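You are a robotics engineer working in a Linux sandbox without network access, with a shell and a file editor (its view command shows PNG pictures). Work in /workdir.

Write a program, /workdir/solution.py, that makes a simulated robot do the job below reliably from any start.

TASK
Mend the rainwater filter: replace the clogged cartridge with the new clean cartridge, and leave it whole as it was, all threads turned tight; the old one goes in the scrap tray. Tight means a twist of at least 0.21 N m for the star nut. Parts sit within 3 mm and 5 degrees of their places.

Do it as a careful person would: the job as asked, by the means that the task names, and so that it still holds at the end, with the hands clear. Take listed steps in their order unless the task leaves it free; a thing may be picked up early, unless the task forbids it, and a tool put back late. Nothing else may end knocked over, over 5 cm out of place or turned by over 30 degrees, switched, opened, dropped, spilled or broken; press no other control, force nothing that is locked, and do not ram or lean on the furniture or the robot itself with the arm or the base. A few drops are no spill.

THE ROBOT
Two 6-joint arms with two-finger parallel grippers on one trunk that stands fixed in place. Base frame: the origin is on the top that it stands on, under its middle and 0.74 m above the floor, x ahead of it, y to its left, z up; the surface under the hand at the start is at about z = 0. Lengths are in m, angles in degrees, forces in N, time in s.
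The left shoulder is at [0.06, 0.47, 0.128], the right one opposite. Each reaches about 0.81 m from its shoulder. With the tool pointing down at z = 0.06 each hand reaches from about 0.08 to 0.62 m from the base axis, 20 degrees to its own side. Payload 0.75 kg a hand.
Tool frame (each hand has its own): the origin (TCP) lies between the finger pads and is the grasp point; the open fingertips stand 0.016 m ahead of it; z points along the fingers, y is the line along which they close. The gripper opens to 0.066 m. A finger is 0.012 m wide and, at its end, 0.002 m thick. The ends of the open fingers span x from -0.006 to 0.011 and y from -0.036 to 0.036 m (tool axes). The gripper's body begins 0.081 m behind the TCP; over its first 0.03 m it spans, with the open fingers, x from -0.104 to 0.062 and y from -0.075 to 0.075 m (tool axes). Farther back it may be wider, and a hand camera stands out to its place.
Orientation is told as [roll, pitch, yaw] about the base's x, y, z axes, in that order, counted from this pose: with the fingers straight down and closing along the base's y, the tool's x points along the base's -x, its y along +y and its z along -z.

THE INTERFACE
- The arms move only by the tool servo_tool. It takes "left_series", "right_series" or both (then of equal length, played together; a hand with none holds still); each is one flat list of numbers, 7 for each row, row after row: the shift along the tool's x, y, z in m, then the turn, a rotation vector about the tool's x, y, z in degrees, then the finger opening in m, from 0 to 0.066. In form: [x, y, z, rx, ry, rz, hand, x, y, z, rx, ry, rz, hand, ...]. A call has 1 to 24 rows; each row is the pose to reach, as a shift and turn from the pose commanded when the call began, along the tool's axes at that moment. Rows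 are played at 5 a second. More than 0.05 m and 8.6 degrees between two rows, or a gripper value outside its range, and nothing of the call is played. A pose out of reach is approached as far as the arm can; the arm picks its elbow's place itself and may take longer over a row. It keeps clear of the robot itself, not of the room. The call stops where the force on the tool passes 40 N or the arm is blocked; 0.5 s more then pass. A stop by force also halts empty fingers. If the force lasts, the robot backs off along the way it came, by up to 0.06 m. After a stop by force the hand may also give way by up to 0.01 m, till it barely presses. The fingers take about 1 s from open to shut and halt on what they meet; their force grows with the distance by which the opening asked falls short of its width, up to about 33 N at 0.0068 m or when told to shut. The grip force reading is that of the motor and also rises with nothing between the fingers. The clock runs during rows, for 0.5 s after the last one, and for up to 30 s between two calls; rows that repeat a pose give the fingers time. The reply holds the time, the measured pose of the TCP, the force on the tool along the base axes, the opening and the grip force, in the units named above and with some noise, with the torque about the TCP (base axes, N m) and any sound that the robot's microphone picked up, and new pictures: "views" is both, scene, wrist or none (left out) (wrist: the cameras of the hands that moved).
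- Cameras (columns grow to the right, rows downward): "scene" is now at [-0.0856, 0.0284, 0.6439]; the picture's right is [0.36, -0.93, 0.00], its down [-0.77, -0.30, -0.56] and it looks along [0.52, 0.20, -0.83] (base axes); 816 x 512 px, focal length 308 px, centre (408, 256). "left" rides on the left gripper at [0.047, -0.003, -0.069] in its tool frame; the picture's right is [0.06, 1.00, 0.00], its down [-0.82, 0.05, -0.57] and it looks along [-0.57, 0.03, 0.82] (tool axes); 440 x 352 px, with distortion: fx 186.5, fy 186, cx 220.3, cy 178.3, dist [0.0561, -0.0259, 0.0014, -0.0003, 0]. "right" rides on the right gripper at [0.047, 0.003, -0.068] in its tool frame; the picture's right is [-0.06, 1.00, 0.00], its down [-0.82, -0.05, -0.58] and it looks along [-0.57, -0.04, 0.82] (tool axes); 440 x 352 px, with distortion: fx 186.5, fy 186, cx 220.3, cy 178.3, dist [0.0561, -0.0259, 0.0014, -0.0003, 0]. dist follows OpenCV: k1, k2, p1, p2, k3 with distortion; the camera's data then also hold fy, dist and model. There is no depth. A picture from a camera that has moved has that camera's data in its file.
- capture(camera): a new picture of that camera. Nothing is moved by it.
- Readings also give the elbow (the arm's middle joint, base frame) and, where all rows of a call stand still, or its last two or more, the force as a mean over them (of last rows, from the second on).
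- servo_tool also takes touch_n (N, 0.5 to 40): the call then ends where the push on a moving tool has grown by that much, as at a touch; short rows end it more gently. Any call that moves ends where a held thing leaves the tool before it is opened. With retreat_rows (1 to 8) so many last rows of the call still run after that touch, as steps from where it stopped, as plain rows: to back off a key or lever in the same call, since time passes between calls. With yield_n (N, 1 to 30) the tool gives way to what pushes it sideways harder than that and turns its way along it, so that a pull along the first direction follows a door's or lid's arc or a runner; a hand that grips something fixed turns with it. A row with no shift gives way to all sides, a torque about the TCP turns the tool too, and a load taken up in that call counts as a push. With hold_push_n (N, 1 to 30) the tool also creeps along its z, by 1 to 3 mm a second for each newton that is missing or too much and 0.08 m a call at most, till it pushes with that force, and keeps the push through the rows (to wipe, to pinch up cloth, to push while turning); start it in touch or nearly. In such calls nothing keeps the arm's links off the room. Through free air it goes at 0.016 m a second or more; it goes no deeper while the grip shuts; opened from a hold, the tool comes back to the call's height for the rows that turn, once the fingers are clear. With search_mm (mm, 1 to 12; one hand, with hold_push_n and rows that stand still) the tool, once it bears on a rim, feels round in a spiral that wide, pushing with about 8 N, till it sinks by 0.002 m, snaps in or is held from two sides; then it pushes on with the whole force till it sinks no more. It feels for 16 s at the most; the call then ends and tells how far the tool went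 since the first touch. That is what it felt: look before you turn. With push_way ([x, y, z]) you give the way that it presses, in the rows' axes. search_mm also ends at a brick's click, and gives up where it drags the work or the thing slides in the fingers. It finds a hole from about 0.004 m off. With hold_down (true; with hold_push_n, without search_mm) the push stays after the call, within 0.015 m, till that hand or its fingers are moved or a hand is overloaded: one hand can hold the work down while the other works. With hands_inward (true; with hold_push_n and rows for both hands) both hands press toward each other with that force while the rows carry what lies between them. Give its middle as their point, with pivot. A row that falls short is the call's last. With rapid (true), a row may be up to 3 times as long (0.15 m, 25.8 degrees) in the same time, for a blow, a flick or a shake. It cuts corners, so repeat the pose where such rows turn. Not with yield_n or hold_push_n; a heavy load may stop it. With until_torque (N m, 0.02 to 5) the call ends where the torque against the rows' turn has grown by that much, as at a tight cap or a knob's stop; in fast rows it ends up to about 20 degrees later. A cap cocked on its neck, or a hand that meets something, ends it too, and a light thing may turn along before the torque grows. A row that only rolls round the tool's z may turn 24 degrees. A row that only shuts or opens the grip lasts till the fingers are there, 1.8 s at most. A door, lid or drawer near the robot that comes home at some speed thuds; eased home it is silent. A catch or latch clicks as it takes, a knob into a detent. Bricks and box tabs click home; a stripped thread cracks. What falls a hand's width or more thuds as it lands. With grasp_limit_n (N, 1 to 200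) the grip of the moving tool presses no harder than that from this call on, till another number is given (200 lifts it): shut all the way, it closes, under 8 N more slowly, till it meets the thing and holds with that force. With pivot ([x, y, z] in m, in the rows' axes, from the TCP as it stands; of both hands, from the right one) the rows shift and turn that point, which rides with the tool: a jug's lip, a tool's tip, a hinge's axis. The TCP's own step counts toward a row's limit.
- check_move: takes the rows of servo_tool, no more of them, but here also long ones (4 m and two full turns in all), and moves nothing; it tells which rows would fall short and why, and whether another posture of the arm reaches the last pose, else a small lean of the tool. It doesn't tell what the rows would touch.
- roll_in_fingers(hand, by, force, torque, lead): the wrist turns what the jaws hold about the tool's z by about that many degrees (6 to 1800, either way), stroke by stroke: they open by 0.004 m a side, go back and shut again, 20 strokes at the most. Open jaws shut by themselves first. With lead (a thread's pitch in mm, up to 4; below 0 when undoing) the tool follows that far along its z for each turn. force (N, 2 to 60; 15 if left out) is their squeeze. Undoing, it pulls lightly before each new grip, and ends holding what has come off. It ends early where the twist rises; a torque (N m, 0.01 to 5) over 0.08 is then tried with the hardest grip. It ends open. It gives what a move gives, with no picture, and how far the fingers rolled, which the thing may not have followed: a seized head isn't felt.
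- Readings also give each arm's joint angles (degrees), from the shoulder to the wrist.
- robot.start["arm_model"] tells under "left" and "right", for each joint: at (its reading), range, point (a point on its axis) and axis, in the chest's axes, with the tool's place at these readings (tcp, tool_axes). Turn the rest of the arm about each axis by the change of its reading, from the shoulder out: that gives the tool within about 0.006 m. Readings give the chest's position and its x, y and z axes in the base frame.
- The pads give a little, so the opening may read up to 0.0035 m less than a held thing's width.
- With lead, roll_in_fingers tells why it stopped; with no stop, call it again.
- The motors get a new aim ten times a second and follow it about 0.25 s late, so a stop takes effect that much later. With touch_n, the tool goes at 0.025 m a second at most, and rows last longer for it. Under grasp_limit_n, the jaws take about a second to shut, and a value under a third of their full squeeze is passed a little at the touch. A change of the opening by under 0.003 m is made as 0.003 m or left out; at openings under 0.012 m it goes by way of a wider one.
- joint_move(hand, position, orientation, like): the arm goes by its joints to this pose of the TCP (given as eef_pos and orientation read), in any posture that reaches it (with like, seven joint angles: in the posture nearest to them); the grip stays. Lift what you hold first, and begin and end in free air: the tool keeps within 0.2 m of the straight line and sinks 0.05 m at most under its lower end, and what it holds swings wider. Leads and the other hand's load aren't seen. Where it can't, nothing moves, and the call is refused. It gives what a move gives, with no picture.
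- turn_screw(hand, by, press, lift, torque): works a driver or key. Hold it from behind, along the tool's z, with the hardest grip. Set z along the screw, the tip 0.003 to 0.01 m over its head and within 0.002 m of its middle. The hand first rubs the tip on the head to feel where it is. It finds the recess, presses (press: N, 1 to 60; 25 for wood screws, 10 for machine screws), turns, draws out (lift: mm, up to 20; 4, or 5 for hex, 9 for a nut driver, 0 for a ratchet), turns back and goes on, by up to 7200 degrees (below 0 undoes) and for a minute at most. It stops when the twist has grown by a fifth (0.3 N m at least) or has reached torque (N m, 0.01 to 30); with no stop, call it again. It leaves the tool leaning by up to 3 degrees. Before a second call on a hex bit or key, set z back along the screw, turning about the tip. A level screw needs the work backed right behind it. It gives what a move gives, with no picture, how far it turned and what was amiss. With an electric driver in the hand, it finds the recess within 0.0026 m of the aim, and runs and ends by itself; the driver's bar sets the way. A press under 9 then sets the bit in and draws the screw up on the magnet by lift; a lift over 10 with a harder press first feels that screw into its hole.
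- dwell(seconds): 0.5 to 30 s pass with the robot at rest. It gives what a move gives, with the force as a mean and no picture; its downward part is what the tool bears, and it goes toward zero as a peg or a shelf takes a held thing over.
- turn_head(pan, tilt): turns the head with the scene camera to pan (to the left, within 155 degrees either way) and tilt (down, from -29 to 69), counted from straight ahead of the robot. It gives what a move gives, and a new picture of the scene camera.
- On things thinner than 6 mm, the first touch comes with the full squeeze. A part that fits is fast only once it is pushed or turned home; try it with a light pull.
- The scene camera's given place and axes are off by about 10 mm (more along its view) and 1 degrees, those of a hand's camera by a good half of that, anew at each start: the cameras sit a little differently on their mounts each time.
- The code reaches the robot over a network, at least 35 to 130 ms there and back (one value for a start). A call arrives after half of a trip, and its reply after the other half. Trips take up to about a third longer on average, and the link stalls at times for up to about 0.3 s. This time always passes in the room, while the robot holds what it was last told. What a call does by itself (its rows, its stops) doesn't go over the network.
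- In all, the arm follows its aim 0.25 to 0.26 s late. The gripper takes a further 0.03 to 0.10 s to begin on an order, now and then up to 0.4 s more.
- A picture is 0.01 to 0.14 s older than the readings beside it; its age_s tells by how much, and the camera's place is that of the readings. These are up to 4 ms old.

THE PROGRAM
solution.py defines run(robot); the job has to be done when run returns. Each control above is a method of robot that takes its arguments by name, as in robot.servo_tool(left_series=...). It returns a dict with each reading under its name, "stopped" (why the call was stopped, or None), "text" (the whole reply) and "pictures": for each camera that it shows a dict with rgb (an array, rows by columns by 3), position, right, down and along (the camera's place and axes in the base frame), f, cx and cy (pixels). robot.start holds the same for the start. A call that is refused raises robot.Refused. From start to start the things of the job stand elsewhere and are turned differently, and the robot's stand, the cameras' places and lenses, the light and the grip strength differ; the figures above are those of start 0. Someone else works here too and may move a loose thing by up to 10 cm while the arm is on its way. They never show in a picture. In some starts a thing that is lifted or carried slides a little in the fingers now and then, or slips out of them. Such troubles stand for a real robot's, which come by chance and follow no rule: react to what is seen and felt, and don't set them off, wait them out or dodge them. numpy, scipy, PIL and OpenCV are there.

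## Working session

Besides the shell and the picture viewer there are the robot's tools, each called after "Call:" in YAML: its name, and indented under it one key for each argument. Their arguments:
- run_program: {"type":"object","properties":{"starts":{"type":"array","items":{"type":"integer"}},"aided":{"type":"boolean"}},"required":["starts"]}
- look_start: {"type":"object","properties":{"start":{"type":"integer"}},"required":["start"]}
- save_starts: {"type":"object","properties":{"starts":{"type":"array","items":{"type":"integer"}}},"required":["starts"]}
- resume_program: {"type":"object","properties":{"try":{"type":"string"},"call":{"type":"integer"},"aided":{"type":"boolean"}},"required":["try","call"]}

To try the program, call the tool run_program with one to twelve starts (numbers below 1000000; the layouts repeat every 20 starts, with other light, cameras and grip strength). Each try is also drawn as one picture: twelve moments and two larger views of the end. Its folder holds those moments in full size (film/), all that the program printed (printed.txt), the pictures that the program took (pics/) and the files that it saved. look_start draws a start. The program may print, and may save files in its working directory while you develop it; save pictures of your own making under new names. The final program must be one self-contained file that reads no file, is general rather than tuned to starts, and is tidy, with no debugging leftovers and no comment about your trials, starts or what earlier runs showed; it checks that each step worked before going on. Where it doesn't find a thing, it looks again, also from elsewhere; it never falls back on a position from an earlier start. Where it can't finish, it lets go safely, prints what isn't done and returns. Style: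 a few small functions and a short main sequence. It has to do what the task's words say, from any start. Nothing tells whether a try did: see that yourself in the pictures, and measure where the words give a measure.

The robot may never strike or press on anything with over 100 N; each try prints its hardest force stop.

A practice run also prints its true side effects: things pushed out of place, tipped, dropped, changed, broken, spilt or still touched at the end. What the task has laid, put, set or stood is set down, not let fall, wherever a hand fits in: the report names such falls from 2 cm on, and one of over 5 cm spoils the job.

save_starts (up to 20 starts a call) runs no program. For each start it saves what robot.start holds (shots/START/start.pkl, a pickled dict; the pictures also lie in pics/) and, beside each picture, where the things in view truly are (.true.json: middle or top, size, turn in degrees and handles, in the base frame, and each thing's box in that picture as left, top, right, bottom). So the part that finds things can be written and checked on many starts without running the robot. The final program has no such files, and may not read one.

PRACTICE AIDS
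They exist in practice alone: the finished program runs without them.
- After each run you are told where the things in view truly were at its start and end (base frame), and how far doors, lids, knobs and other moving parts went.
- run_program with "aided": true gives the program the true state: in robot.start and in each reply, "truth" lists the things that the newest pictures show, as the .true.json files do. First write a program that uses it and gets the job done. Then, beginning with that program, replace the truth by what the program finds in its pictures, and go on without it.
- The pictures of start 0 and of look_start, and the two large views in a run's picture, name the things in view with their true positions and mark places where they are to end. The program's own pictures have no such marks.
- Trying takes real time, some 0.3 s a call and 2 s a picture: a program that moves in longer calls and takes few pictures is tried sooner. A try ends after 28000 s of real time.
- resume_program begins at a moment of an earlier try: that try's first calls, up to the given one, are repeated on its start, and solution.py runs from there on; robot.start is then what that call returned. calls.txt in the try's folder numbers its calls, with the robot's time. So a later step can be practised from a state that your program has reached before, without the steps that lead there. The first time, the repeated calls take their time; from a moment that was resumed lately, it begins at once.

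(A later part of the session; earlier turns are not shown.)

```bash
cd /workdir && cat src/e_job.py src/dev.py full.py build.py
```

```text
# ---------------------------------------------------------------- finding things

def find_filter(bench):
    """Finds the filter in the head's picture and sets that camera right by it."""
    for pan in (0, 20, -20):
        view = bench.overview(pan)
        for foot in likely_filters(view):
            for _ in range(3):
                bench.put_filter(foot)
                match = match_landmarks(view, bench.parts, spread(12, 1.5), windows=(9, 7, 5, 4, 3, 2, 2))
                foot = at_height(upright(match.motion() @ foot), 0)
            dbg('filter', match.share, match.count, bench.base.pose[:2, 3] * 1000, yaw_of(foot) / DEG, match.step * U)  #dev
            if match.share > 0.65:
                bench.head_error = inv(view.pose) @ inv(match.motion()) @ view.pose
                return
    raise Failed("the filter is not to be seen")


def other_views(bench, near):
    """Views from the head, turned this way and that, and then from the hands."""
    for pan in (0, 20, -20):
        yield bench.overview(pan)
    for arm in sorted(bench.arms, key=lambda arm: apart(arm.rest, near)):
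        way = (near[:3, 3] - arm.shoulder) * [1, 1, 0]
        above = arm.shoulder * [1, 1, 0] + way * np.clip(norm(way), 0.25, 0.44) / norm(way) + UP * 0.28
        for heading in (0, 100, -100):
            bench.travel(arm, arm.facing(above, heading * DEG))
            yield bench.look(arm)
        bench.travel(arm, arm.rest)


def spot_part(bench, view, part, reach):
    """The pose at which a view shows a loose part, or None."""
    if part is bench.tray:
        return seek_tray(view)
    known = bench.base.pose if part.pose is None else upright(part.pose)
    return bench.seek(view, part, at_height(known, part.height), reach)


def find(bench, part):
    """Looks everywhere for a loose part."""
    for view in other_views(bench, bench.base.pose if part.pose is None else part.pose):
        pose = spot_part(bench, view, part, 0.45)
        if pose is None and part.pose is not None and part.seat is not None and apart(part.pose, part.seat) < 0.04:
            pose = match_at_seat(bench, view, part, 0.7)
        if pose is not None:
            part.pose, part.fixed = pose, False
            dbg('found', part.name, pose[:3, 3] * 1000, tru(part.name))  #dev
            return
    raise Failed(f"the {part.name} is not to be seen")


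def survey(bench):
    """Notes which loose parts have been moved and where the table is bare."""
    view = bench.overview()
    for part in bench.parts:
        if part.frame()[2, 3] < 0.01 and not part.fixed:
            pose = spot_part(bench, view, part, 0.13)
            dbg('survey', part.name, None if pose is None else step_to(pose, part.pose) * U)  #dev
            if pose is not None and apart(pose, part.pose) > 0.02:
                part.pose = pose
    bench.map_table(view)


def calibrate(bench, arm, nut):
    """Learns where the hand's camera sits by the fingers, and where the hand is by the filter."""
    way = (arm.shoulder - nut.seat[:3, 3]) * [1, 1, 0]
    above = nut.seat[:3, 3] + way / norm(way) * 0.04 + UP * 0.085
    for heading in (0, 35, -35):
        bench.travel(arm, arm.facing(above, heading * DEG))
        shots = []
        for opening in (0.02, 0.04, OPEN):
            arm.set_grip(opening)
            picture = arm.picture()
            shots.append((View(picture, inv(arm.told) @ camera_pose(picture)), arm.opening))
        arm.mount = find_mount(shots)
        if arm.mount is not None:
            view = arm.view()
            match = seek_landmarks(view, bench.parts, arm.camera_doubt(), nut)
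            if match:
                arm.learn(view, match)
                break
    else:
        raise Failed(f"the {arm.side} hand's camera does not make out the filter")
    for heading in (60, -60):
        arm.move(arm.facing(above - UP * 0.02, heading * DEG))
        view = arm.view()
        match = seek_landmarks(view, bench.parts, arm.camera_doubt(), nut)
        dbg('calibrate', match and (match.share, match.count, match.step * U))  #dev
        if match:
            arm.learn(view, match)


def get_ready(bench):
    for arm in bench.arms:
        arm.move(at_height(arm.pose, 0.32))
        arm.move(arm.rest)
    find_filter(bench)
    for arm, nut in zip(bench.arms, bench.nuts):
        calibrate(bench, arm, nut)
        bench.travel(arm, arm.rest)
    find(bench, bench.tray)
    find(bench, bench.new)
    survey(bench)
    for part in (bench.cover, bench.strainer):
        arm, hold = choose_grip(bench, part, None)
        part.spot = bench.free_spot(arm, part, hold)[1]


def best_match(bench, view, part, guesses, doubt, enough=0.6):
    """The pose that fits best near the guesses, or None. The first guess is the likeliest."""
    found = []
    for guess in guesses:
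        found += [match_part([view], part, bench.parts, spun(guess, angle * DEG), doubt, windows=(5, 4, 3, 2, 2))
                  for angle in ((0, 20, -20) if part in bench.nuts else (0,))]
        if max(match.merit for match in found) > 0.85:
            break
    best = max(found, key=lambda match: match.merit - norm(step_to(match.pose, guesses[0]) * [8, 8, 8, 0.7, 0.7, 0]))
    dbg('merit', part.name, np.array([m.merit for m in found])[:8], best.merit)  #dev
    return best.pose if best.merit > enough else None


def match_at_seat(bench, view, part, enough=0.6):
    """The pose of a part that is in its place, or hangs askew over it; or None."""
    seat = pose_of(part.seat[:3, 3], upright(part.pose)[:3, :3])
    if part in bench.nuts:
        return best_match(bench, view, part, [raised(seat, rise) for rise in (0, 0.004, 0.008)],
                          spread([0.7, 0.7, 2], [0.3, 0.3, 8]), enough)
    foot = seat @ pose_of(-UP * part.height)
    tips = [angle * DEG * np.r_[way, 0] for angle in (6, 12, 18) for way in ring(1)[::9]]
    guesses = [nudged(foot, np.r_[UP * 0.04 * norm(tip), tip]) @ pose_of(UP * part.height) for tip in tips]
    return best_match(bench, view, part, [seat, *guesses], spread(1.5, 1.5), enough)


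def check_standing(bench, arm, part):
    """Measures a part that the hand is over; it may have been moved, or sit askew in the filter."""
    view = bench.look(arm)
    if apart(part.pose, part.seat) < 0.04:
        pose = match_at_seat(bench, view, part)
    else:
        pose = bench.seek(view, part, upright(part.pose), 0.13)
    dbg('standing', part.name, None if pose is None else (step_to(pose, part.pose) * U, pose[:3, 3] * 1000), tru(part.name))  #dev
    if pose is None:
        raise Lost(f"the {part.name} is not where it was")
    part.pose = pose


def check_hold(bench, arm):
    """Measures how the held part lies in the fingers; it may have slid or tipped between them."""
    view, part = bench.look(arm), arm.held
    axes = np.kron(np.eye(2), arm.pose[:3, :3])
    doubt = axes @ spread([1, 0.5, 1.5], [0.3, 0.7, 8 if part in bench.nuts else 1]) @ axes.T
    guesses = [raised(arm.pose @ pose_of(0, turn([0, tip * DEG, 0])) @ arm.hold, -slide)
               for tip in (0, 8, -8) for slide in (0, 0.005, 0.01)]
    pose = best_match(bench, view, part, guesses, doubt, 0.5)
    dbg('hold', part.name, None if pose is None else (step_to(pose, part.pose) * U, step_to(pose, np.eye(4)) * U), tru(part.name))  #dev
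    if pose is not None:
        part.pose, arm.hold = pose, inv(arm.pose) @ pose
    return pose is not None


# ---------------------------------------------------------------- handling parts

def places_for(part, goal):
    """The poses that a part may end in: the cover keeps its way round, the rest may be turned."""
    return [goal] if part.period == np.pi and goal is part.seat else part.spins(goal)


def grip_option(bench, arm, part, goal, lean):
    """The cost and the hold of taking the part with this lean of the hand, or None."""
    tool = pose_of(0, FINGERS_DOWN @ turn([0, -lean, 0]))
    taking = bench.easiest(arm, [pose @ tool for pose in part.spins(part.pose)], part)
    if taking is None:
        return None
    hold = inv(taking[1]) @ part.pose
    if goal is None:
        leaving = bench.free_spot(arm, part, hold)
    else:
        leaving = bench.easiest(arm, [place @ inv(hold) for place in places_for(part, goal)], part)
    dbg('grip', part.name, arm.side, lean / DEG, taking[0], leaving and leaving[0])  #dev
    return leaving and (taking[0] + leaving[0] + 0.07 * abs(lean), arm, hold)


def choose_grip(bench, part, goal):
    """The arm and its hold on the part, to bring it to the goal or else to a free spot."""
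    arms = [bench.arms[bench.nuts.index(part)]] if part in bench.nuts else bench.arms
    options = [grip_option(bench, arm, part, goal, lean * DEG)
               for arm in arms for lean in ((0,) if part.period else (0, 12, 24))]
    if not any(options):
        raise Failed(f"the {part.name} is out of reach")
    return min(filter(None, options), key=lambda option: option[0])[1:]


def close_on(arm, part):
    arm.set_grip(0)
    if abs(arm.opening - part.width) > 0.005:
        raise Lost(f"the fingers missed the {part.name}")


def let_go(arm, part):
    arm.held = None
    arm.set_grip(min(part.width + 0.022, OPEN))
    arm.move(raised(arm.pose, 0.045), 0.01)


def lift(bench, arm, part):
    """Raises a gripped part clear of what it stood on."""
    arm.held, arm.hold, part.fixed = part, inv(arm.pose) @ part.pose, False
    check_hold(bench, arm)
    if arm.move(raised(arm.pose, part.depth + CLEAR if part.frame()[2, 3] > 0.01 else CLEAR), 0.005):
        let_go(arm, part)
        raise Mishap(f"the {part.name} does not come free")
    check_hold(bench, arm)


def take(bench, part, goal=None):
    """Picks a part up, with an arm that can also bring it to the goal."""
    survey(bench)
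    if part in bench.nuts and apart(part.pose, part.seat) < 0.005:
        arm = unscrew(bench, part)
    else:
        for _ in range(4):
            planned, (arm, hold) = part.pose, choose_grip(bench, part, goal)
            for other in set(bench.arms) - {arm}:
                bench.retire(other)
            arm.grip = part.width + 0.024
            bench.travel(arm, raised(planned @ inv(hold), 0.045))
            check_standing(bench, arm, part)
            if apart(part.pose, planned) < 0.01 and abs(yaw_of(inv(planned) @ part.pose)) < 20 * DEG:
                break
        tool = part.pose @ inv(hold)
        arm.move(raised(tool, 0.008), 0.008, touch_n=15)
        arm.settle(raised(tool, 0.008), 0.0012)
        arm.move(tool, 0.004)
        close_on(arm, part)
    lift(bench, arm, part)
    return arm


def lower(arm, goal):
    """Lowers the held part toward a pose until something bears it."""
    stalls = 0
    for _ in range(8):
        before = arm.pose[2, 3]
        arm.move(raised(goal, -0.006) @ inv(arm.hold), 0.0025, touch_n=5 + 3 * stalls)
        stalls = stalls + 1 if arm.pose[2, 3] > before - 0.002 else 0
        dbg('lower', (arm.held.pose[2, 3] - goal[2, 3]) * 1000, arm.reply[arm.side + '_ft_force'])  #dev
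        if arm.held.pose[2, 3] < goal[2, 3] + 0.0015 or stalls == 2:
            return


def carry_over(bench, arm, places, height):
    """Brings the held part over the easiest of these places, and tells which that is."""
    option = bench.easiest(arm, [place @ inv(arm.hold) for place in places], arm.held)
    if option is None:
        raise Mishap(f"the {arm.held.name} lies too badly in the fingers")
    place = option[1] @ arm.hold
    bench.travel(arm, raised(option[1], height))
    check_hold(bench, arm)
    return place


def set_down(bench, arm, place):
    """Stands the held part at the place that it hangs over."""
    part = arm.held
    arm.move(raised(place, 0.012) @ inv(arm.hold), 0.01, touch_n=12)
    check_hold(bench, arm)
    lower(arm, place)
    if part.pose[2, 3] > place[2, 3] + 0.012:
        raise Mishap(f"something is in the way of the {part.name}")
    part.pose = at_height(upright(part.pose), place[2, 3])
    let_go(arm, part)
    check_standing(bench, arm, part)


def park(bench, arm):
    option, arm.held.spot = bench.free_spot(arm, arm.held, arm.hold), None
    if option is None:
        raise Failed(f"there is no room for the {arm.held.name}")
    set_down(bench, arm, carry_over(bench, arm, [option[1]], 0.025))


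def take_off(bench, part):
    park(bench, take(bench, part))


def scrap(bench, part):
    """Stands a part in the middle of the tray, which may be moved meanwhile."""
    arm = take(bench, part, raised(bench.tray.pose, 0.004 + part.height))
    for _ in range(4):
        place = carry_over(bench, arm, part.spins(raised(bench.tray.pose, 0.004 + part.height)), 0.055)
        tray = best_match(bench, bench.look(arm), bench.tray, [bench.tray.pose], spread([8, 8, 2], [1, 1, 5]))
        if tray is not None and apart(tray, part.pose) < 0.025:
            return set_down(bench, arm, place)
        find(bench, bench.tray)
    raise Mishap("the tray is not where it seemed")


def sits(part, pose, height):
    miss = step_to(part.pose, pose)
    return norm(miss[:2]) < 0.004 and abs(miss[2]) < height and norm(miss[3:5]) < 5 * DEG


def line_up(bench, arm, place):
    """Holds the part just over its close fit, straight above its place."""
    above = raised(place, arm.held.fit + 0.006)
    if not arm.reaches(above @ inv(arm.hold)):
        raise Mishap(f"the {arm.held.name} lies too badly in the fingers")
    arm.move(above @ inv(arm.hold), 0.004, touch_n=15)
    if not check_hold(bench, arm):
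        raise Mishap(f"the {arm.held.name} is not to be seen in the fingers")
    arm.settle(above @ inv(arm.hold), 0.0007)


def put_in(bench, part):
    """Seats a part in the filter, and lets go only when it is right down."""
    arm = take(bench, part, part.seat)
    place = carry_over(bench, arm, places_for(part, part.seat), part.depth + CLEAR)
    if arm.move(raised(place, part.depth + CLEAR - 0.005) @ inv(arm.hold)):
        raise Mishap(f"the {part.name} met something")
    for _ in range(5):
        line_up(bench, arm, place)
        lower(arm, place)
        if check_hold(bench, arm) and sits(part, place, 0.004):
            part.pose = place
            let_go(arm, part)
            check_standing(bench, arm, part)
            if not sits(part, place, 0.004):
                raise Mishap(f"the {part.name} sits askew")
            part.pose, part.fixed = at_height(upright(part.pose), place[2, 3]), True
            return
    raise Mishap(f"the {part.name} does not go in")


# ---------------------------------------------------------------- the nuts

PITCH = 0.00125
STROKE = 240 * DEG
TIGHT = 0.36


def grip_nut(arm, nut, heading):
    """Grips a nut on its stud across two flats, with the wrist rolled near this heading."""
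    tools = [pose @ pose_of(0, FINGERS_DOWN) for pose in nut.spins(nut.pose)]
    tool = min(tools, key=lambda tool: abs(arm.heading(tool) - heading))
    arm.roll(-arm.swing(tool))
    arm.settle(tool, 0.0012)
    close_on(arm, nut)


def turn_nut(arm, nut, angle, **options):
    before = arm.pose
    stopped = arm.roll(angle, **options)
    turned = arm.heading(before) - arm.heading(arm.pose)
    nut.pose = raised(spun(nut.pose, -turned), -turned * PITCH / (2 * np.pi))
    return stopped


def unscrew(bench, nut):
    """Undoes a nut stroke by stroke; ends with it loose in the fingers."""
    arm = bench.arms[bench.nuts.index(nut)]
    arm.grip = nut.width + 0.018
    bench.travel(arm, arm.facing(nut.pose[:3, 3] + UP * 0.04, -STROKE / 2))
    nut.fixed = False
    check_standing(bench, arm, nut)
    nut.pose = pose_of([*nut.seat[:2, 3], max(nut.pose[2, 3], nut.seat[2, 3])], upright(nut.pose)[:3, :3])
    arm.move(arm.facing(nut.pose[:3, 3] + UP * 0.006, arm.heading(arm.pose)), 0.008, touch_n=15)
    for _ in range(16):
        grip_nut(arm, nut, -STROKE / 2)
        turn_nut(arm, nut, -STROKE)
        hold = inv(arm.pose) @ nut.pose
        if nut.pose[2, 3] > nut.seat[2, 3] + 0.0055 and arm.tug():
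            nut.pose = arm.pose @ hold
            return arm
        arm.set_grip(nut.width + 0.016)
    raise Mishap(f"the {nut.name} does not come off")


def start_thread(bench, arm, nut):
    """Sets the held nut on its stud and turns it until it holds against a tug."""
    for _ in range(5):
        tool = arm.facing(nut.seat[:3, 3], STROKE / 2)
        place = pose_of(nut.seat[:3, 3], upright(tool @ arm.hold)[:3, :3])
        carry_over(bench, arm, [place], nut.depth + CLEAR)
        if tilt_of(pose_of(0, FINGERS_DOWN) @ arm.hold) > 4 * DEG or norm(arm.hold[:2, 3]) > 0.003:
            raise Mishap(f"the {nut.name} lies too badly in the fingers")
        line_up(bench, arm, place)
        lower(arm, raised(place, 0.007))
        if check_hold(bench, arm) and sits(nut, raised(place, 0.007), 0.004):
            arm.roll(STROKE, until_torque=0.2)
            pose = nut.pose
            if not arm.tug():
                arm.held, nut.pose = None, pose_of(nut.seat[:3, 3] + UP * 0.007, upright(pose)[:3, :3])
                return
        arm.move(raised(arm.pose, 0.01))
    raise Mishap(f"the {nut.name} does not take the thread")


def tighten(arm, nut, idle):
    """Turns on in small steps until the twist, less that of idle turning, is tight."""
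    for _ in range(12):
        if arm.heading(arm.pose) < -155 * DEG:
            break
        turn_nut(arm, nut, 8 * DEG)
        dbg('twist', arm.twist(), idle, arm.heading(arm.pose) / DEG)  #dev
        if arm.twist() - idle > TIGHT:
            return True
    return False


def screw_on(bench, nut):
    arm = take(bench, nut, nut.seat)
    start_thread(bench, arm, nut)
    idle = [arm.twist()]
    for _ in range(18):
        arm.set_grip(nut.width + 0.016)
        nut.pose = at_height(nut.pose, max(nut.pose[2, 3], nut.seat[2, 3]))
        grip_nut(arm, nut, STROKE / 2)
        if not turn_nut(arm, nut, STROKE, until_torque=0.13):
            idle.append(arm.twist())
        elif tighten(arm, nut, np.clip(np.median(idle), 0, 0.15)):
            let_go(arm, nut)
            arm.move(arm.facing(arm.pose[:3, 3]))
            check_standing(bench, arm, nut)
            if not sits(nut, nut.seat, 0.003):
                raise Mishap(f"the {nut.name} is tight before it is down")
            nut.pose, nut.fixed = pose_of(nut.seat[:3, 3], upright(nut.pose)[:3, :3]), True
            return
    raise Mishap(f"the {nut.name} does not come tight")


# ---------------------------------------------------------------- the job

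def free_hands(bench, part):
    """After a mishap: sets down what is held and takes the hands out of the way."""
    for arm in bench.arms:
        if arm.held:
            if arm.held.frame()[2, 3] > 0.01 and apart(arm.held.pose, arm.held.seat) < 0.02:
                arm.move(raised(arm.held.seat, arm.held.depth + CLEAR) @ pose_of(0, arm.held.pose[:3, :3])
                         @ inv(arm.hold), 0.005)
            park(bench, arm)
        elif apart(arm.pose, arm.rest) > 0.03:
            let_go(arm, part)


def persist(bench, step, part):
    """Does one step, and after a mishap finds the part and tries again."""
    troubled = False
    for _ in range(8):
        try:
            if troubled:
                free_hands(bench, part)
                if isinstance(troubled, Lost):
                    find(bench, part)
            return step(bench, part)
        except Mishap as mishap:
            print(f"{mishap}; trying again")
            dbg('MISHAP', mishap, tru(part.name))  #dev
            troubled = mishap
    raise Failed(str(troubled))


def give_up(bench, part):
    try:
        free_hands(bench, part)
        bench.overview()
    except (Failed, Mishap) as trouble:
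        print(f"The hands are not clear: {trouble}.")


def run(robot):
    bench = Bench(robot)
    steps = [*((take_off, part) for part in (*bench.nuts, bench.cover, bench.strainer)), (scrap, bench.old),
             *((put_in, part) for part in (bench.new, bench.strainer, bench.cover)),
             *((screw_on, nut) for nut in bench.nuts)]
    try:
        get_ready(bench)
        while steps:
            checkpoint((bench, len(steps)))  #dev
            persist(bench, *steps[0])
            steps.pop(0)
        survey(bench)
        print("The filter is whole and tight; the clogged cartridge is in the scrap tray.")
    except (Failed, Mishap) as trouble:
        dbg('STOPPED', trouble)  #dev
        print(f"Stopped: {trouble}. Not done:",
              "; ".join(f"{step.__name__.replace('_', ' ')} the {part.name}" for step, part in steps))
        give_up(bench, steps[0][1] if steps else bench.cover)

# ================= development wrapper
import pickle, traceback, time, base64
np.set_printoptions(suppress=True, linewidth=200, precision=2)
U = np.repeat([1000, 1 / DEG], 3)
LINES = []; SHOTS = []; STATES = {}
class Rec:
    def __init__(s, robot): s.r = robot; s.start = robot.start; s.Refused = robot.Refused; s.log = []; s.truth = {}; s.n = globals().get('N0', 0)
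    def __reduce__(s): return (type(None), ())
    def __getattr__(s, k):
        if k.startswith('__'): raise AttributeError(k)
        def f(**a):
            s.n += 1
            o = getattr(s.r, k)(**a); s.log.append((k, a, o))
            if o.get('truth'): s.truth = o['truth']
            ex = [l for l in o['text'].split('\n') if l.split(':')[0] not in KEYS and 'joints allow' not in l and 'mean' not in l.split(':')[0]]
            if (ex or o['stopped']) and k != 'capture': dbg('  >', k, [e[:110] for e in ex] or o['stopped'])
            s.t = o.get('time_s', getattr(s, '__dict__').get('t', 0))
            return o
        return f
KEYS = {h + k for h in ('left_', 'right_') for k in ('eef_pos', 'orientation', 'ft_force', 'torque', 'opening', 'finger_force', 'joint angles', 'elbow')} | {'time_s', 'chest position', 'chest axes', 'head pan, tilt'}
REC = None
def dbg(*a): LINES.append(f"[{REC.n} {REC.__dict__.get('t', 0)}] " + ' '.join(f'{x:.3g}' if isinstance(x, float) else str(x) for x in a))
def tru(*names): return [(t.get('centre'), t['yaw'], t.get('tilt')) for t in REC.truth if any(n.replace('left ', '').replace('right ', '') in t['name'] for n in names)]
def dbg_map(b, view):
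    h = (b.gaps(None, True) == 0).sum(2) * CELL; im = np.dstack([h * 1500, b.bare * 90, b.clutter * 200]).clip(0, 255).astype(np.uint8)[::-1, ::-1]
    im = cv2.resize(im, (816, 512), interpolation=0); cv2.imwrite(f'm{REC.n:04d}.jpg', np.hstack([overlay(view, b.parts, 1), im]))
def overlay(view, parts, s=2):
    im = cv2.resize(view.rgb[..., ::-1].copy(), None, fx=s, fy=s, interpolation=cv2.INTER_CUBIC)
    for p in parts:
        o = seen_outline(view, p, parts)
        if not len(o): continue
        for u in (view.pixels(o[:, :3]) + .5) * s - .5: cv2.circle(im, (int(u[0] * 16), int(u[1] * 16)), 14, (0, 255, 0) if p.fixed else (255, 0, 255), -1, cv2.LINE_AA, 4)
    return im
def shot(view, parts, tag=''): cv2.imwrite(f'o{REC.n:04d}{tag}.jpg', overlay(view, parts)); SHOTS.append((REC.n, view.pose, [(p.name, p.pose, p.fixed) for p in parts]))
def checkpoint(obj): STATES[REC.n] = dumps(obj); dbg('checkpoint')
import io
class _P(pickle.Pickler):
    def persistent_id(s, o): return o.__name__ if isinstance(o, type) and globals().get(o.__name__) is o and o.__module__ == Rec.__module__ else 'REC' if isinstance(o, Rec) else None
class _U(pickle.Unpickler):
    def persistent_load(s, k): return globals()[k]
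def dumps(o): f = io.BytesIO(); _P(f).dump(o); return f.getvalue()
def loads(b): return _U(io.BytesIO(b)).load()
def run(robot):
    global REC
    REC = Rec(robot)
    try: experiment(REC)
    except Exception: dbg(traceback.format_exc()); print(traceback.format_exc()[-300:])
    finally:
        open('dbg.txt', 'w').write('\n'.join(LINES) + '\n')
        pickle.dump(SHOTS, open('shots.pkl', 'wb'))
        pickle.dump(STATES, open('states.pkl', 'wb'))
        strip = lambda o: {**o, 'pictures': {k: {a: b for a, b in v.items() if a != 'rgb'} for k, v in o.get('pictures', {}).items()}}
        pickle.dump((strip(robot.start), [(k, a, strip(o)) for k, a, o in REC.log]), open('log.pkl', 'wb'))
def experiment(robot): real_run(robot)
#!/usr/bin/env python3
"""build.py final | build.py exp.py [run_dir call]"""
import sys,glob,pickle,base64
s=''.join(open(f).read() for f in sorted(glob.glob('src/[a-z]_*.py')))
if sys.argv[1]!='final':
    s=s.replace('def run(robot):','def real_run(robot):')+open('src/dev.py').read()
    if len(sys.argv)>2: s+='N0=%s\n'%sys.argv[-1]+'STATE=base64.b64decode(%r)\n'%base64.b64encode(pickle.load(open(sys.argv[2]+'/states.pkl','rb'))[int(sys.argv[3])])
    s+=open(sys.argv[1]).read()
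if sys.argv[1]=='final': s=''.join(l for l in s.splitlines(True) if not l.rstrip().endswith('#dev'))
open('solution.py','w').write(s.rstrip()+'\n');compile(s,'solution.py','exec')
```

```bash
cd /workdir && ./build.py full.py
```

```text
(no output)
```

Call:
run_program:
  starts: [2,3,4,6,7,8,11,12,14,19,10,13]
  aided: true

```text
start 2: the program ran to its end; ended at 900 s after 525 calls; force stops 0; side effects: none; picture: runs/016_start2/film.png
truly, at the start (base frame, m): clean cartridge middle [0.316, -0.127, 0.039], turned 168.0 degrees; filter cover middle [0.27, 0.08, 0.095], turned -90.0 degrees; star nut middle [0.27, 0.162, 0.143], turned -90.0 degrees; star nut middle [0.27, -0.002, 0.143], turned -90.0 degrees; scrap top [0.27, 0.302, 0.004], turned -73.0 degrees; scrap tray middle [0.27, 0.302, 0.018], turned -73.0 degrees
truly, at the end (base frame, m): filter cover middle [0.27, 0.081, 0.095], turned -91.0 degrees; star nut middle [0.27, 0.162, 0.143], turned 73.0 degrees; star nut middle [0.27, -0.002, 0.143], turned -149.0 degrees; clogged cartridge middle [0.268, 0.304, 0.043], turned 2.0 degrees; scrap top [0.27, 0.302, 0.004], turned -73.0 degrees; scrap tray middle [0.27, 0.302, 0.018], turned -73.0 degrees
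The filter is whole and tight; the clogged cartridge is in the scrap tray.

start 3: the program ran to its end; ended at 943 s after 534 calls; force stops 0; side effects: none; picture: runs/016_start3/film.png
truly, at the start (base frame, m): clean cartridge middle [0.147, -0.268, 0.039], turned -3.0 degrees; filter cover middle [0.17, -0.07, 0.095], turned -90.0 degrees; star nut middle [0.17, 0.012, 0.143], turned -90.0 degrees; star nut middle [0.17, -0.152, 0.143], turned -90.0 degrees; scrap top [0.295, 0.147, 0.004], turned -53.0 degrees; leaflet middle [0.366, -0.272, 0.133], turned -95.0 degrees; scrap tray middle [0.295, 0.147, 0.018], turned -53.0 degrees
truly, at the end (base frame, m): filter cover middle [0.17, -0.069, 0.095], turned -90.0 degrees; star nut middle [0.17, 0.012, 0.143], turned 75.0 degrees; star nut middle [0.17, -0.152, 0.143], turned 158.0 degrees; clogged cartridge middle [0.294, 0.147, 0.043], turned -54.0 degrees; scrap top [0.295, 0.147, 0.004], turned -53.0 degrees; leaflet middle [0.366, -0.272, 0.133], turned -95.0 degrees; scrap tray middle [0.295, 0.147, 0.018], turned -53.0 degrees
The filter is whole and tight; the clogged cartridge is in the scrap tray.

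start 4: the program ran to its end; ended at 530 s after 293 calls; force stops 0; side effects: none; picture: runs/016_start4/film.png
truly, at the start (base frame, m): clean cartridge middle [0.283, -0.297, 0.039], turned 180.0 degrees; filter cover middle [0.27, -0.02, 0.095], turned -90.0 degrees; star nut middle [0.27, 0.062, 0.143], turned -90.0 degrees; star nut middle [0.27, -0.102, 0.143], turned -90.0 degrees; scrap top [0.241, 0.234, 0.004], turned -85.0 degrees; leaflet middle [0.463, -0.346, 0.133], turned -86.0 degrees; scrap tray middle [0.241, 0.234, 0.018], turned -85.0 degrees
truly, at the end (base frame, m): clean cartridge middle [0.283, -0.297, 0.039], turned 180.0 degrees; leaf strainer middle [-0.058, -0.274, 0.04], turned -29.0 degrees; filter cover middle [0.102, -0.176, 0.049], turned 0.0 degrees; star nut middle [0.421, 0.147, 0.019], turned 53.0 degrees; star nut middle [0.2, -0.334, 0.019], turned 21.0 degrees; clogged cartridge middle [0.167, 0.123, 0.028], turned 51.0 degrees; scrap top [0.241, 0.234, 0.004], turned -85.0 degrees; leaflet middle [0.463, -0.346, 0.133], turned -86.0 degrees; scrap tray middle [0.241, 0.234, 0.018], turned -85.0 degrees
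the clogged cartridge slipped out of the fingers; trying again
Stopped: the clogged cartridge is not to be seen. Not done: scrap the clogged cartridge; put in the clean cartridge; put in the strainer; put in the cover; screw on the left nut; screw on the right nut

start 6: the program ran to its end; ended at 994 s after 576 calls; force stops 0; side effects: none; picture: runs/016_start6/film.png
truly, at the start (base frame, m): clean cartridge middle [0.182, -0.273, 0.039], turned -100.0 degrees; filter cover middle [0.17, -0.07, 0.095], turned -90.0 degrees; star nut middle [0.17, 0.012, 0.143], turned -90.0 degrees; star nut middle [0.17, -0.152, 0.143], turned -90.0 degrees; scrap top [0.137, 0.18, 0.004], turned -112.0 degrees; leaflet middle [0.383, -0.295, 0.133], turned -81.0 degrees
truly, at the end (base frame, m): filter cover middle [0.169, -0.069, 0.096], turned -90.0 degrees; star nut middle [0.17, 0.012, 0.142], turned -41.0 degrees; star nut middle [0.215, -0.328, 0.013], turned 97.0 degrees; clogged cartridge middle [0.139, 0.178, 0.043], turned -52.0 degrees; leaflet middle [0.383, -0.295, 0.133], turned -81.0 degrees; scrap tray middle [0.137, 0.18, 0.018], turned -112.0 degrees
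the cover slipped out of the fingers; trying again
the cover slipped out of the fingers; trying again
the right nut is not where it was; trying again
the right nut is not where it was; trying again
the right nut is not where it was; trying again
the right nut is not where it was; trying again
the right nut is not where it was; trying again
the right nut is not where it was; trying again
the right nut is not where it was; trying again
the right nut is not where it was; trying again
Stopped: the right nut is not where it was. Not done: screw on the right nut

start 7: the program ran to its end; ended at 943 s after 530 calls; force stops 0; side effects: none; picture: runs/016_start7/film.png
truly, at the start (base frame, m): clean cartridge middle [0.336, -0.282, 0.039], turned -78.0 degrees; filter cover middle [0.32, -0.07, 0.095], turned -90.0 degrees; star nut middle [0.32, 0.012, 0.143], turned -90.0 degrees; star nut middle [0.32, -0.152, 0.143], turned -90.0 degrees; scrap top [0.382, 0.201, 0.004], turned -125.0 degrees; leaflet middle [0.546, -0.372, 0.133], turned -81.0 degrees; scrap tray middle [0.382, 0.201, 0.018], turned -125.0 degrees
truly, at the end (base frame, m): filter cover middle [0.32, -0.069, 0.095], turned -90.0 degrees; star nut middle [0.32, 0.012, 0.143], turned 117.0 degrees; star nut middle [0.32, -0.152, 0.143], turned 109.0 degrees; clogged cartridge middle [0.384, 0.205, 0.043], turned -81.0 degrees; scrap top [0.382, 0.201, 0.004], turned -125.0 degrees; leaflet middle [0.546, -0.372, 0.133], turned -81.0 degrees; scrap tray middle [0.382, 0.201, 0.018], turned -125.0 degrees
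The filter is whole and tight; the clogged cartridge is in the scrap tray.

start 8: the program ran to its end; ended at 846 s after 489 calls; force stops 0; side effects: none; picture: runs/016_start8/film.png
truly, at the start (base frame, m): clean cartridge middle [0.182, -0.143, 0.039], turned -51.0 degrees; filter cover middle [0.32, -0.07, 0.095], turned -90.0 degrees; star nut middle [0.32, 0.012, 0.143], turned -90.0 degrees; star nut middle [0.32, -0.152, 0.143], turned -90.0 degrees; scrap top [0.251, 0.167, 0.004], turned -92.0 degrees; scrap tray middle [0.251, 0.167, 0.018], turned -92.0 degrees; leaflet middle [0.542, -0.256, 0.133], turned -95.0 degrees
truly, at the end (base frame, m): filter cover middle [0.319, -0.069, 0.095], turned -90.0 degrees; star nut middle [0.32, 0.012, 0.143], turned 125.0 degrees; star nut middle [0.001, -0.18, 0.019], turned -119.0 degrees; clogged cartridge middle [0.25, 0.168, 0.043], turned -92.0 degrees; scrap top [0.251, 0.167, 0.004], turned -92.0 degrees; scrap tray middle [0.251, 0.167, 0.018], turned -92.0 degrees; leaflet middle [0.542, -0.256, 0.133], turned -95.0 degrees
the right nut is not where it was; trying again
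the right nut is not where it was; trying again
Stopped: the right nut is out of reach. Not done: screw on the right nut

start 11: the program ran to its end; ended at 913 s after 524 calls; force stops 0; side effects: none; picture: runs/016_start11/film.png
truly, at the start (base frame, m): clean cartridge middle [0.282, -0.194, 0.039], turned 179.0 degrees; filter cover middle [0.27, 0.08, 0.095], turned -90.0 degrees; star nut middle [0.27, 0.162, 0.143], turned -90.0 degrees; star nut middle [0.27, -0.002, 0.143], turned -90.0 degrees; scrap top [0.349, 0.353, 0.004], turned -101.0 degrees; leaflet middle [0.513, -0.12, 0.133], turned -90.0 degrees; scrap tray middle [0.349, 0.353, 0.018], turned -101.0 degrees
truly, at the end (base frame, m): filter cover middle [0.269, 0.081, 0.095], turned -90.0 degrees; star nut middle [0.27, 0.162, 0.143], turned 68.0 degrees; star nut middle [0.27, -0.002, 0.143], turned -77.0 degrees; clogged cartridge middle [0.358, 0.351, 0.043], turned -56.0 degrees; scrap top [0.349, 0.353, 0.004], turned -101.0 degrees; scrap tray middle [0.349, 0.353, 0.018], turned -101.0 degrees
The filter is whole and tight; the clogged cartridge is in the scrap tray.

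start 12: the program ran to its end; ended at 919 s after 540 calls; force stops 0; side effects: none; picture: runs/016_start12/film.png
truly, at the start (base frame, m): clean cartridge middle [0.275, -0.111, 0.039], turned 180.0 degrees; filter cover middle [0.27, 0.08, 0.095], turned -90.0 degrees; star nut middle [0.27, 0.162, 0.143], turned -90.0 degrees; star nut middle [0.27, -0.002, 0.143], turned -90.0 degrees; scrap top [0.391, 0.337, 0.004], turned -115.0 degrees; scrap tray middle [0.391, 0.337, 0.018], turned -115.0 degrees
truly, at the end (base frame, m): filter cover middle [0.269, 0.081, 0.095], turned -91.0 degrees; star nut middle [0.27, 0.162, 0.143], turned 100.0 degrees; star nut middle [0.27, -0.002, 0.143], turned -136.0 degrees; clogged cartridge middle [0.391, 0.335, 0.043], turned -10.0 degrees; scrap top [0.391, 0.337, 0.004], turned -115.0 degrees; scrap tray middle [0.391, 0.337, 0.018], turned -115.0 degrees
The filter is whole and tight; the clogged cartridge is in the scrap tray.

start 14: the program ran to its end; ended at 897 s after 518 calls; force stops 0; side effects: none; picture: runs/016_start14/film.png
truly, at the start (base frame, m): clean cartridge middle [0.24, -0.273, 0.039], turned -32.0 degrees; filter cover middle [0.22, -0.07, 0.095], turned -90.0 degrees; star nut middle [0.22, 0.012, 0.143], turned -90.0 degrees; star nut middle [0.22, -0.152, 0.143], turned -90.0 degrees; scrap top [0.261, 0.246, 0.004], turned -112.0 degrees; leaflet middle [0.438, -0.353, 0.133], turned -91.0 degrees; scrap tray middle [0.261, 0.246, 0.018], turned -112.0 degrees
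truly, at the end (base frame, m): filter cover middle [0.221, -0.069, 0.095], turned -90.0 degrees; star nut middle [0.22, 0.012, 0.143], turned 92.0 degrees; star nut middle [0.22, -0.152, 0.143], turned 139.0 degrees; clogged cartridge middle [0.263, 0.247, 0.043], turned -98.0 degrees; scrap top [0.261, 0.246, 0.004], turned -112.0 degrees; leaflet middle [0.438, -0.353, 0.133], turned -91.0 degrees; scrap tray middle [0.261, 0.246, 0.018], turned -112.0 degrees
The filter is whole and tight; the clogged cartridge is in the scrap tray.

start 19: the program ran to its end; ended at 953 s after 551 calls; force stops 0; side effects: none; picture: runs/016_start19/film.png
truly, at the start (base frame, m): clean cartridge middle [0.135, -0.233, 0.039], turned 168.0 degrees; filter cover middle [0.17, -0.07, 0.095], turned -90.0 degrees; star nut middle [0.17, 0.012, 0.143], turned -90.0 degrees; star nut middle [0.17, -0.152, 0.143], turned -90.0 degrees; scrap top [0.071, 0.173, 0.004], turned -115.0 degrees; leaflet middle [0.394, -0.228, 0.133], turned -99.0 degrees
truly, at the end (base frame, m): filter cover middle [0.17, -0.069, 0.095], turned -90.0 degrees; star nut middle [0.17, 0.012, 0.143], turned 85.0 degrees; star nut middle [0.17, -0.152, 0.143], turned 103.0 degrees; clogged cartridge middle [0.073, 0.173, 0.043], turned -130.0 degrees; leaflet middle [0.394, -0.228, 0.133], turned -99.0 degrees; scrap tray middle [0.071, 0.173, 0.018], turned -115.0 degrees
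the left nut lies too badly in the fingers; trying again
The filter is whole and tight; the clogged cartridge is in the scrap tray.

start 10: the program ran to its end; ended at 1037 s after 567 calls; force stops 0; side effects: none; picture: runs/016_start10/film.png
truly, at the start (base frame, m): clean cartridge middle [0.254, -0.191, 0.039], turned 45.0 degrees; filter cover middle [0.22, -0.02, 0.095], turned -90.0 degrees; star nut middle [0.22, 0.062, 0.143], turned -90.0 degrees; star nut middle [0.22, -0.102, 0.143], turned -90.0 degrees; scrap top [0.192, 0.272, 0.004], turned -72.0 degrees; leaflet middle [0.461, -0.221, 0.133], turned -91.0 degrees; scrap tray middle [0.192, 0.272, 0.018], turned -72.0 degrees
truly, at the end (base frame, m): filter cover middle [0.219, -0.019, 0.095], turned -91.0 degrees; star nut middle [0.22, 0.062, 0.143], turned 79.0 degrees; star nut middle [0.22, -0.102, 0.143], turned 160.0 degrees; clogged cartridge middle [0.191, 0.274, 0.043], turned -86.0 degrees; scrap top [0.192, 0.272, 0.004], turned -72.0 degrees; scrap tray middle [0.192, 0.272, 0.018], turned -72.0 degrees; leaflet middle [0.461, -0.221, 0.133], turned -91.0 degrees
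The filter is whole and tight; the clogged cartridge is in the scrap tray.

start 13: the program ran to its end; ended at 937 s after 522 calls; force stops 0; side effects: none; picture: runs/016_start13/film.png
truly, at the start (base frame, m): clean cartridge middle [0.203, -0.267, 0.039], turned 163.0 degrees; filter cover middle [0.22, 0.03, 0.095], turned -90.0 degrees; star nut middle [0.22, 0.112, 0.143], turned -90.0 degrees; star nut middle [0.22, -0.052, 0.143], turned -90.0 degrees; scrap top [0.274, 0.26, 0.004], turned -58.0 degrees; scrap tray middle [0.274, 0.26, 0.018], turned -58.0 degrees; leaflet middle [0.438, -0.256, 0.133], turned -82.0 degrees
truly, at the end (base frame, m): filter cover middle [0.219, 0.031, 0.095], turned -90.0 degrees; star nut middle [0.22, 0.112, 0.143], turned 95.0 degrees; star nut middle [0.22, -0.052, 0.143], turned 164.0 degrees; clogged cartridge middle [0.277, 0.261, 0.043], turned -73.0 degrees; scrap top [0.275, 0.26, 0.004], turned -58.0 degrees; scrap tray middle [0.275, 0.26, 0.018], turned -58.0 degrees; leaflet middle [0.438, -0.256, 0.133], turned -82.0 degrees
The filter is whole and tight; the clogged cartridge is in the scrap tray.
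```

```bash
cd /workdir; cat d.sh; for s in 4 6 8 19; do echo == $s; grep -n "MISHAP\|STOPPED\|checkpoint" runs/016_start$s/dbg.txt | cut -c1-200; done
```

```text
#!/bin/bash
# d.sh run_start from to [pattern to drop]
awk -v a=${2:-0} -v b=${3:-99999} '{n=substr($1,2)+0; if(n>=a&&n<=b)print}' runs/$1/dbg.txt | grep -v "${4:-look \|settle\|survey}" | sed 's/; the commanded pose.*//; s/array//g; s/  */ /g; s/\[ /[/g; s/ \]/]/g; s/stopped in row/row/; s/the force on the tool changed by as much as was asked/touch/; s/servo_tool//' | cut -c1-230
== 4
20:[39 58.9] checkpoint
82:[117 206.5] checkpoint
148:[200 363.1] checkpoint
178:[222 397.4] checkpoint
215:[246 434.8] checkpoint
246:[261 463.5] MISHAP the clogged cartridge slipped out of the fingers [([0.167, 0.123, 0.028], 51.0, 89)]
271:[292 528.6] STOPPED the clogged cartridge is not to be seen
== 6
21:[38 56.1] checkpoint
81:[114 200.3] checkpoint
140:[189 335.7] checkpoint
159:[201 363.5] MISHAP the cover slipped out of the fingers [([0.171, -0.07, 0.095], -90.0, 0)]
185:[220 401.6] MISHAP the cover slipped out of the fingers [([-0.07, -0.258, 0.051], 168.0, 2)]
229:[248 445.1] checkpoint
267:[272 484.8] checkpoint
306:[297 523.9] checkpoint
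351:[325 570.4] checkpoint
396:[356 619.4] checkpoint
456:[398 692.0] checkpoint
530:[486 855.1] checkpoint
541:[494 871.2] MISHAP the right nut is not where it was [([0.17, 0.012, 0.142], -41.0, 0), ([0.215, -0.328, 0.013], 97.0, 73)]
554:[504 889.1] MISHAP the right nut is not where it was [([0.17, 0.012, 0.142], -41.0, 0), ([0.215, -0.328, 0.013], 97.0, 73)]
567:[515 905.0] MISHAP the right nut is not where it was [([0.17, 0.012, 0.142], -41.0, 0), ([0.215, -0.328, 0.013], 97.0, 73)]
580:[526 920.8] MISHAP the right nut is not where it was [([0.17, 0.012, 0.142], -41.0, 0), ([0.215, -0.328, 0.013], 97.0, 73)]
593:[537 937.3] MISHAP the right nut is not where it was [([0.17, 0.012, 0.142], -41.0, 0), ([0.215, -0.328, 0.013], 97.0, 73)]
606:[548 953.3] MISHAP the right nut is not where it was [([0.17, 0.012, 0.142], -41.0, 0), ([0.215, -0.328, 0.013], 97.0, 73)]
619:[559 969.3] MISHAP the right nut is not where it was [([0.17, 0.012, 0.142], -41.0, 0), ([0.215, -0.328, 0.013], 97.0, 73)]
632:[570 985.1] MISHAP the right nut is not where it was [([0.17, 0.012, 0.142], -41.0, 0), ([0.215, -0.328, 0.013], 97.0, 73)]
633:[570 985.1] STOPPED the right nut is not where it was
== 8
19:[39 58.8] checkpoint
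87:[122 214.8] checkpoint
147:[199 359.3] checkpoint
184:[223 397.6] checkpoint
221:[249 438.4] checkpoint
265:[276 480.2] checkpoint
312:[305 522.7] checkpoint
360:[337 572.6] checkpoint
408:[370 622.8] checkpoint
484:[459 788.7] checkpoint
495:[465 801.7] MISHAP the right nut is not where it was [([0.32, 0.012, 0.143], 125.0, 0), ([0.001, -0.181, 0.02], -119.0, 179)]
514:[481 832.2] MISHAP the right nut is not where it was [([0.32, 0.012, 0.143], 125.0, 0), ([0.001, -0.18, 0.019], -119.0, 180)]
523:[488 844.1] STOPPED the right nut is out of reach
== 19
21:[38 56.8] checkpoint
89:[121 212.6] checkpoint
155:[203 361.8] checkpoint
191:[230 405.9] checkpoint
230:[255 447.6] checkpoint
273:[281 489.6] checkpoint
318:[309 532.8] checkpoint
360:[336 573.9] checkpoint
402:[364 621.3] checkpoint
425:[380 648.1] MISHAP the left nut lies too badly in the fingers [([0.17, 0.009, 0.171], 132.0, 1), ([0.059, -0.282, 0.019], 107.0, 0)]
495:[462 794.5] checkpoint
```

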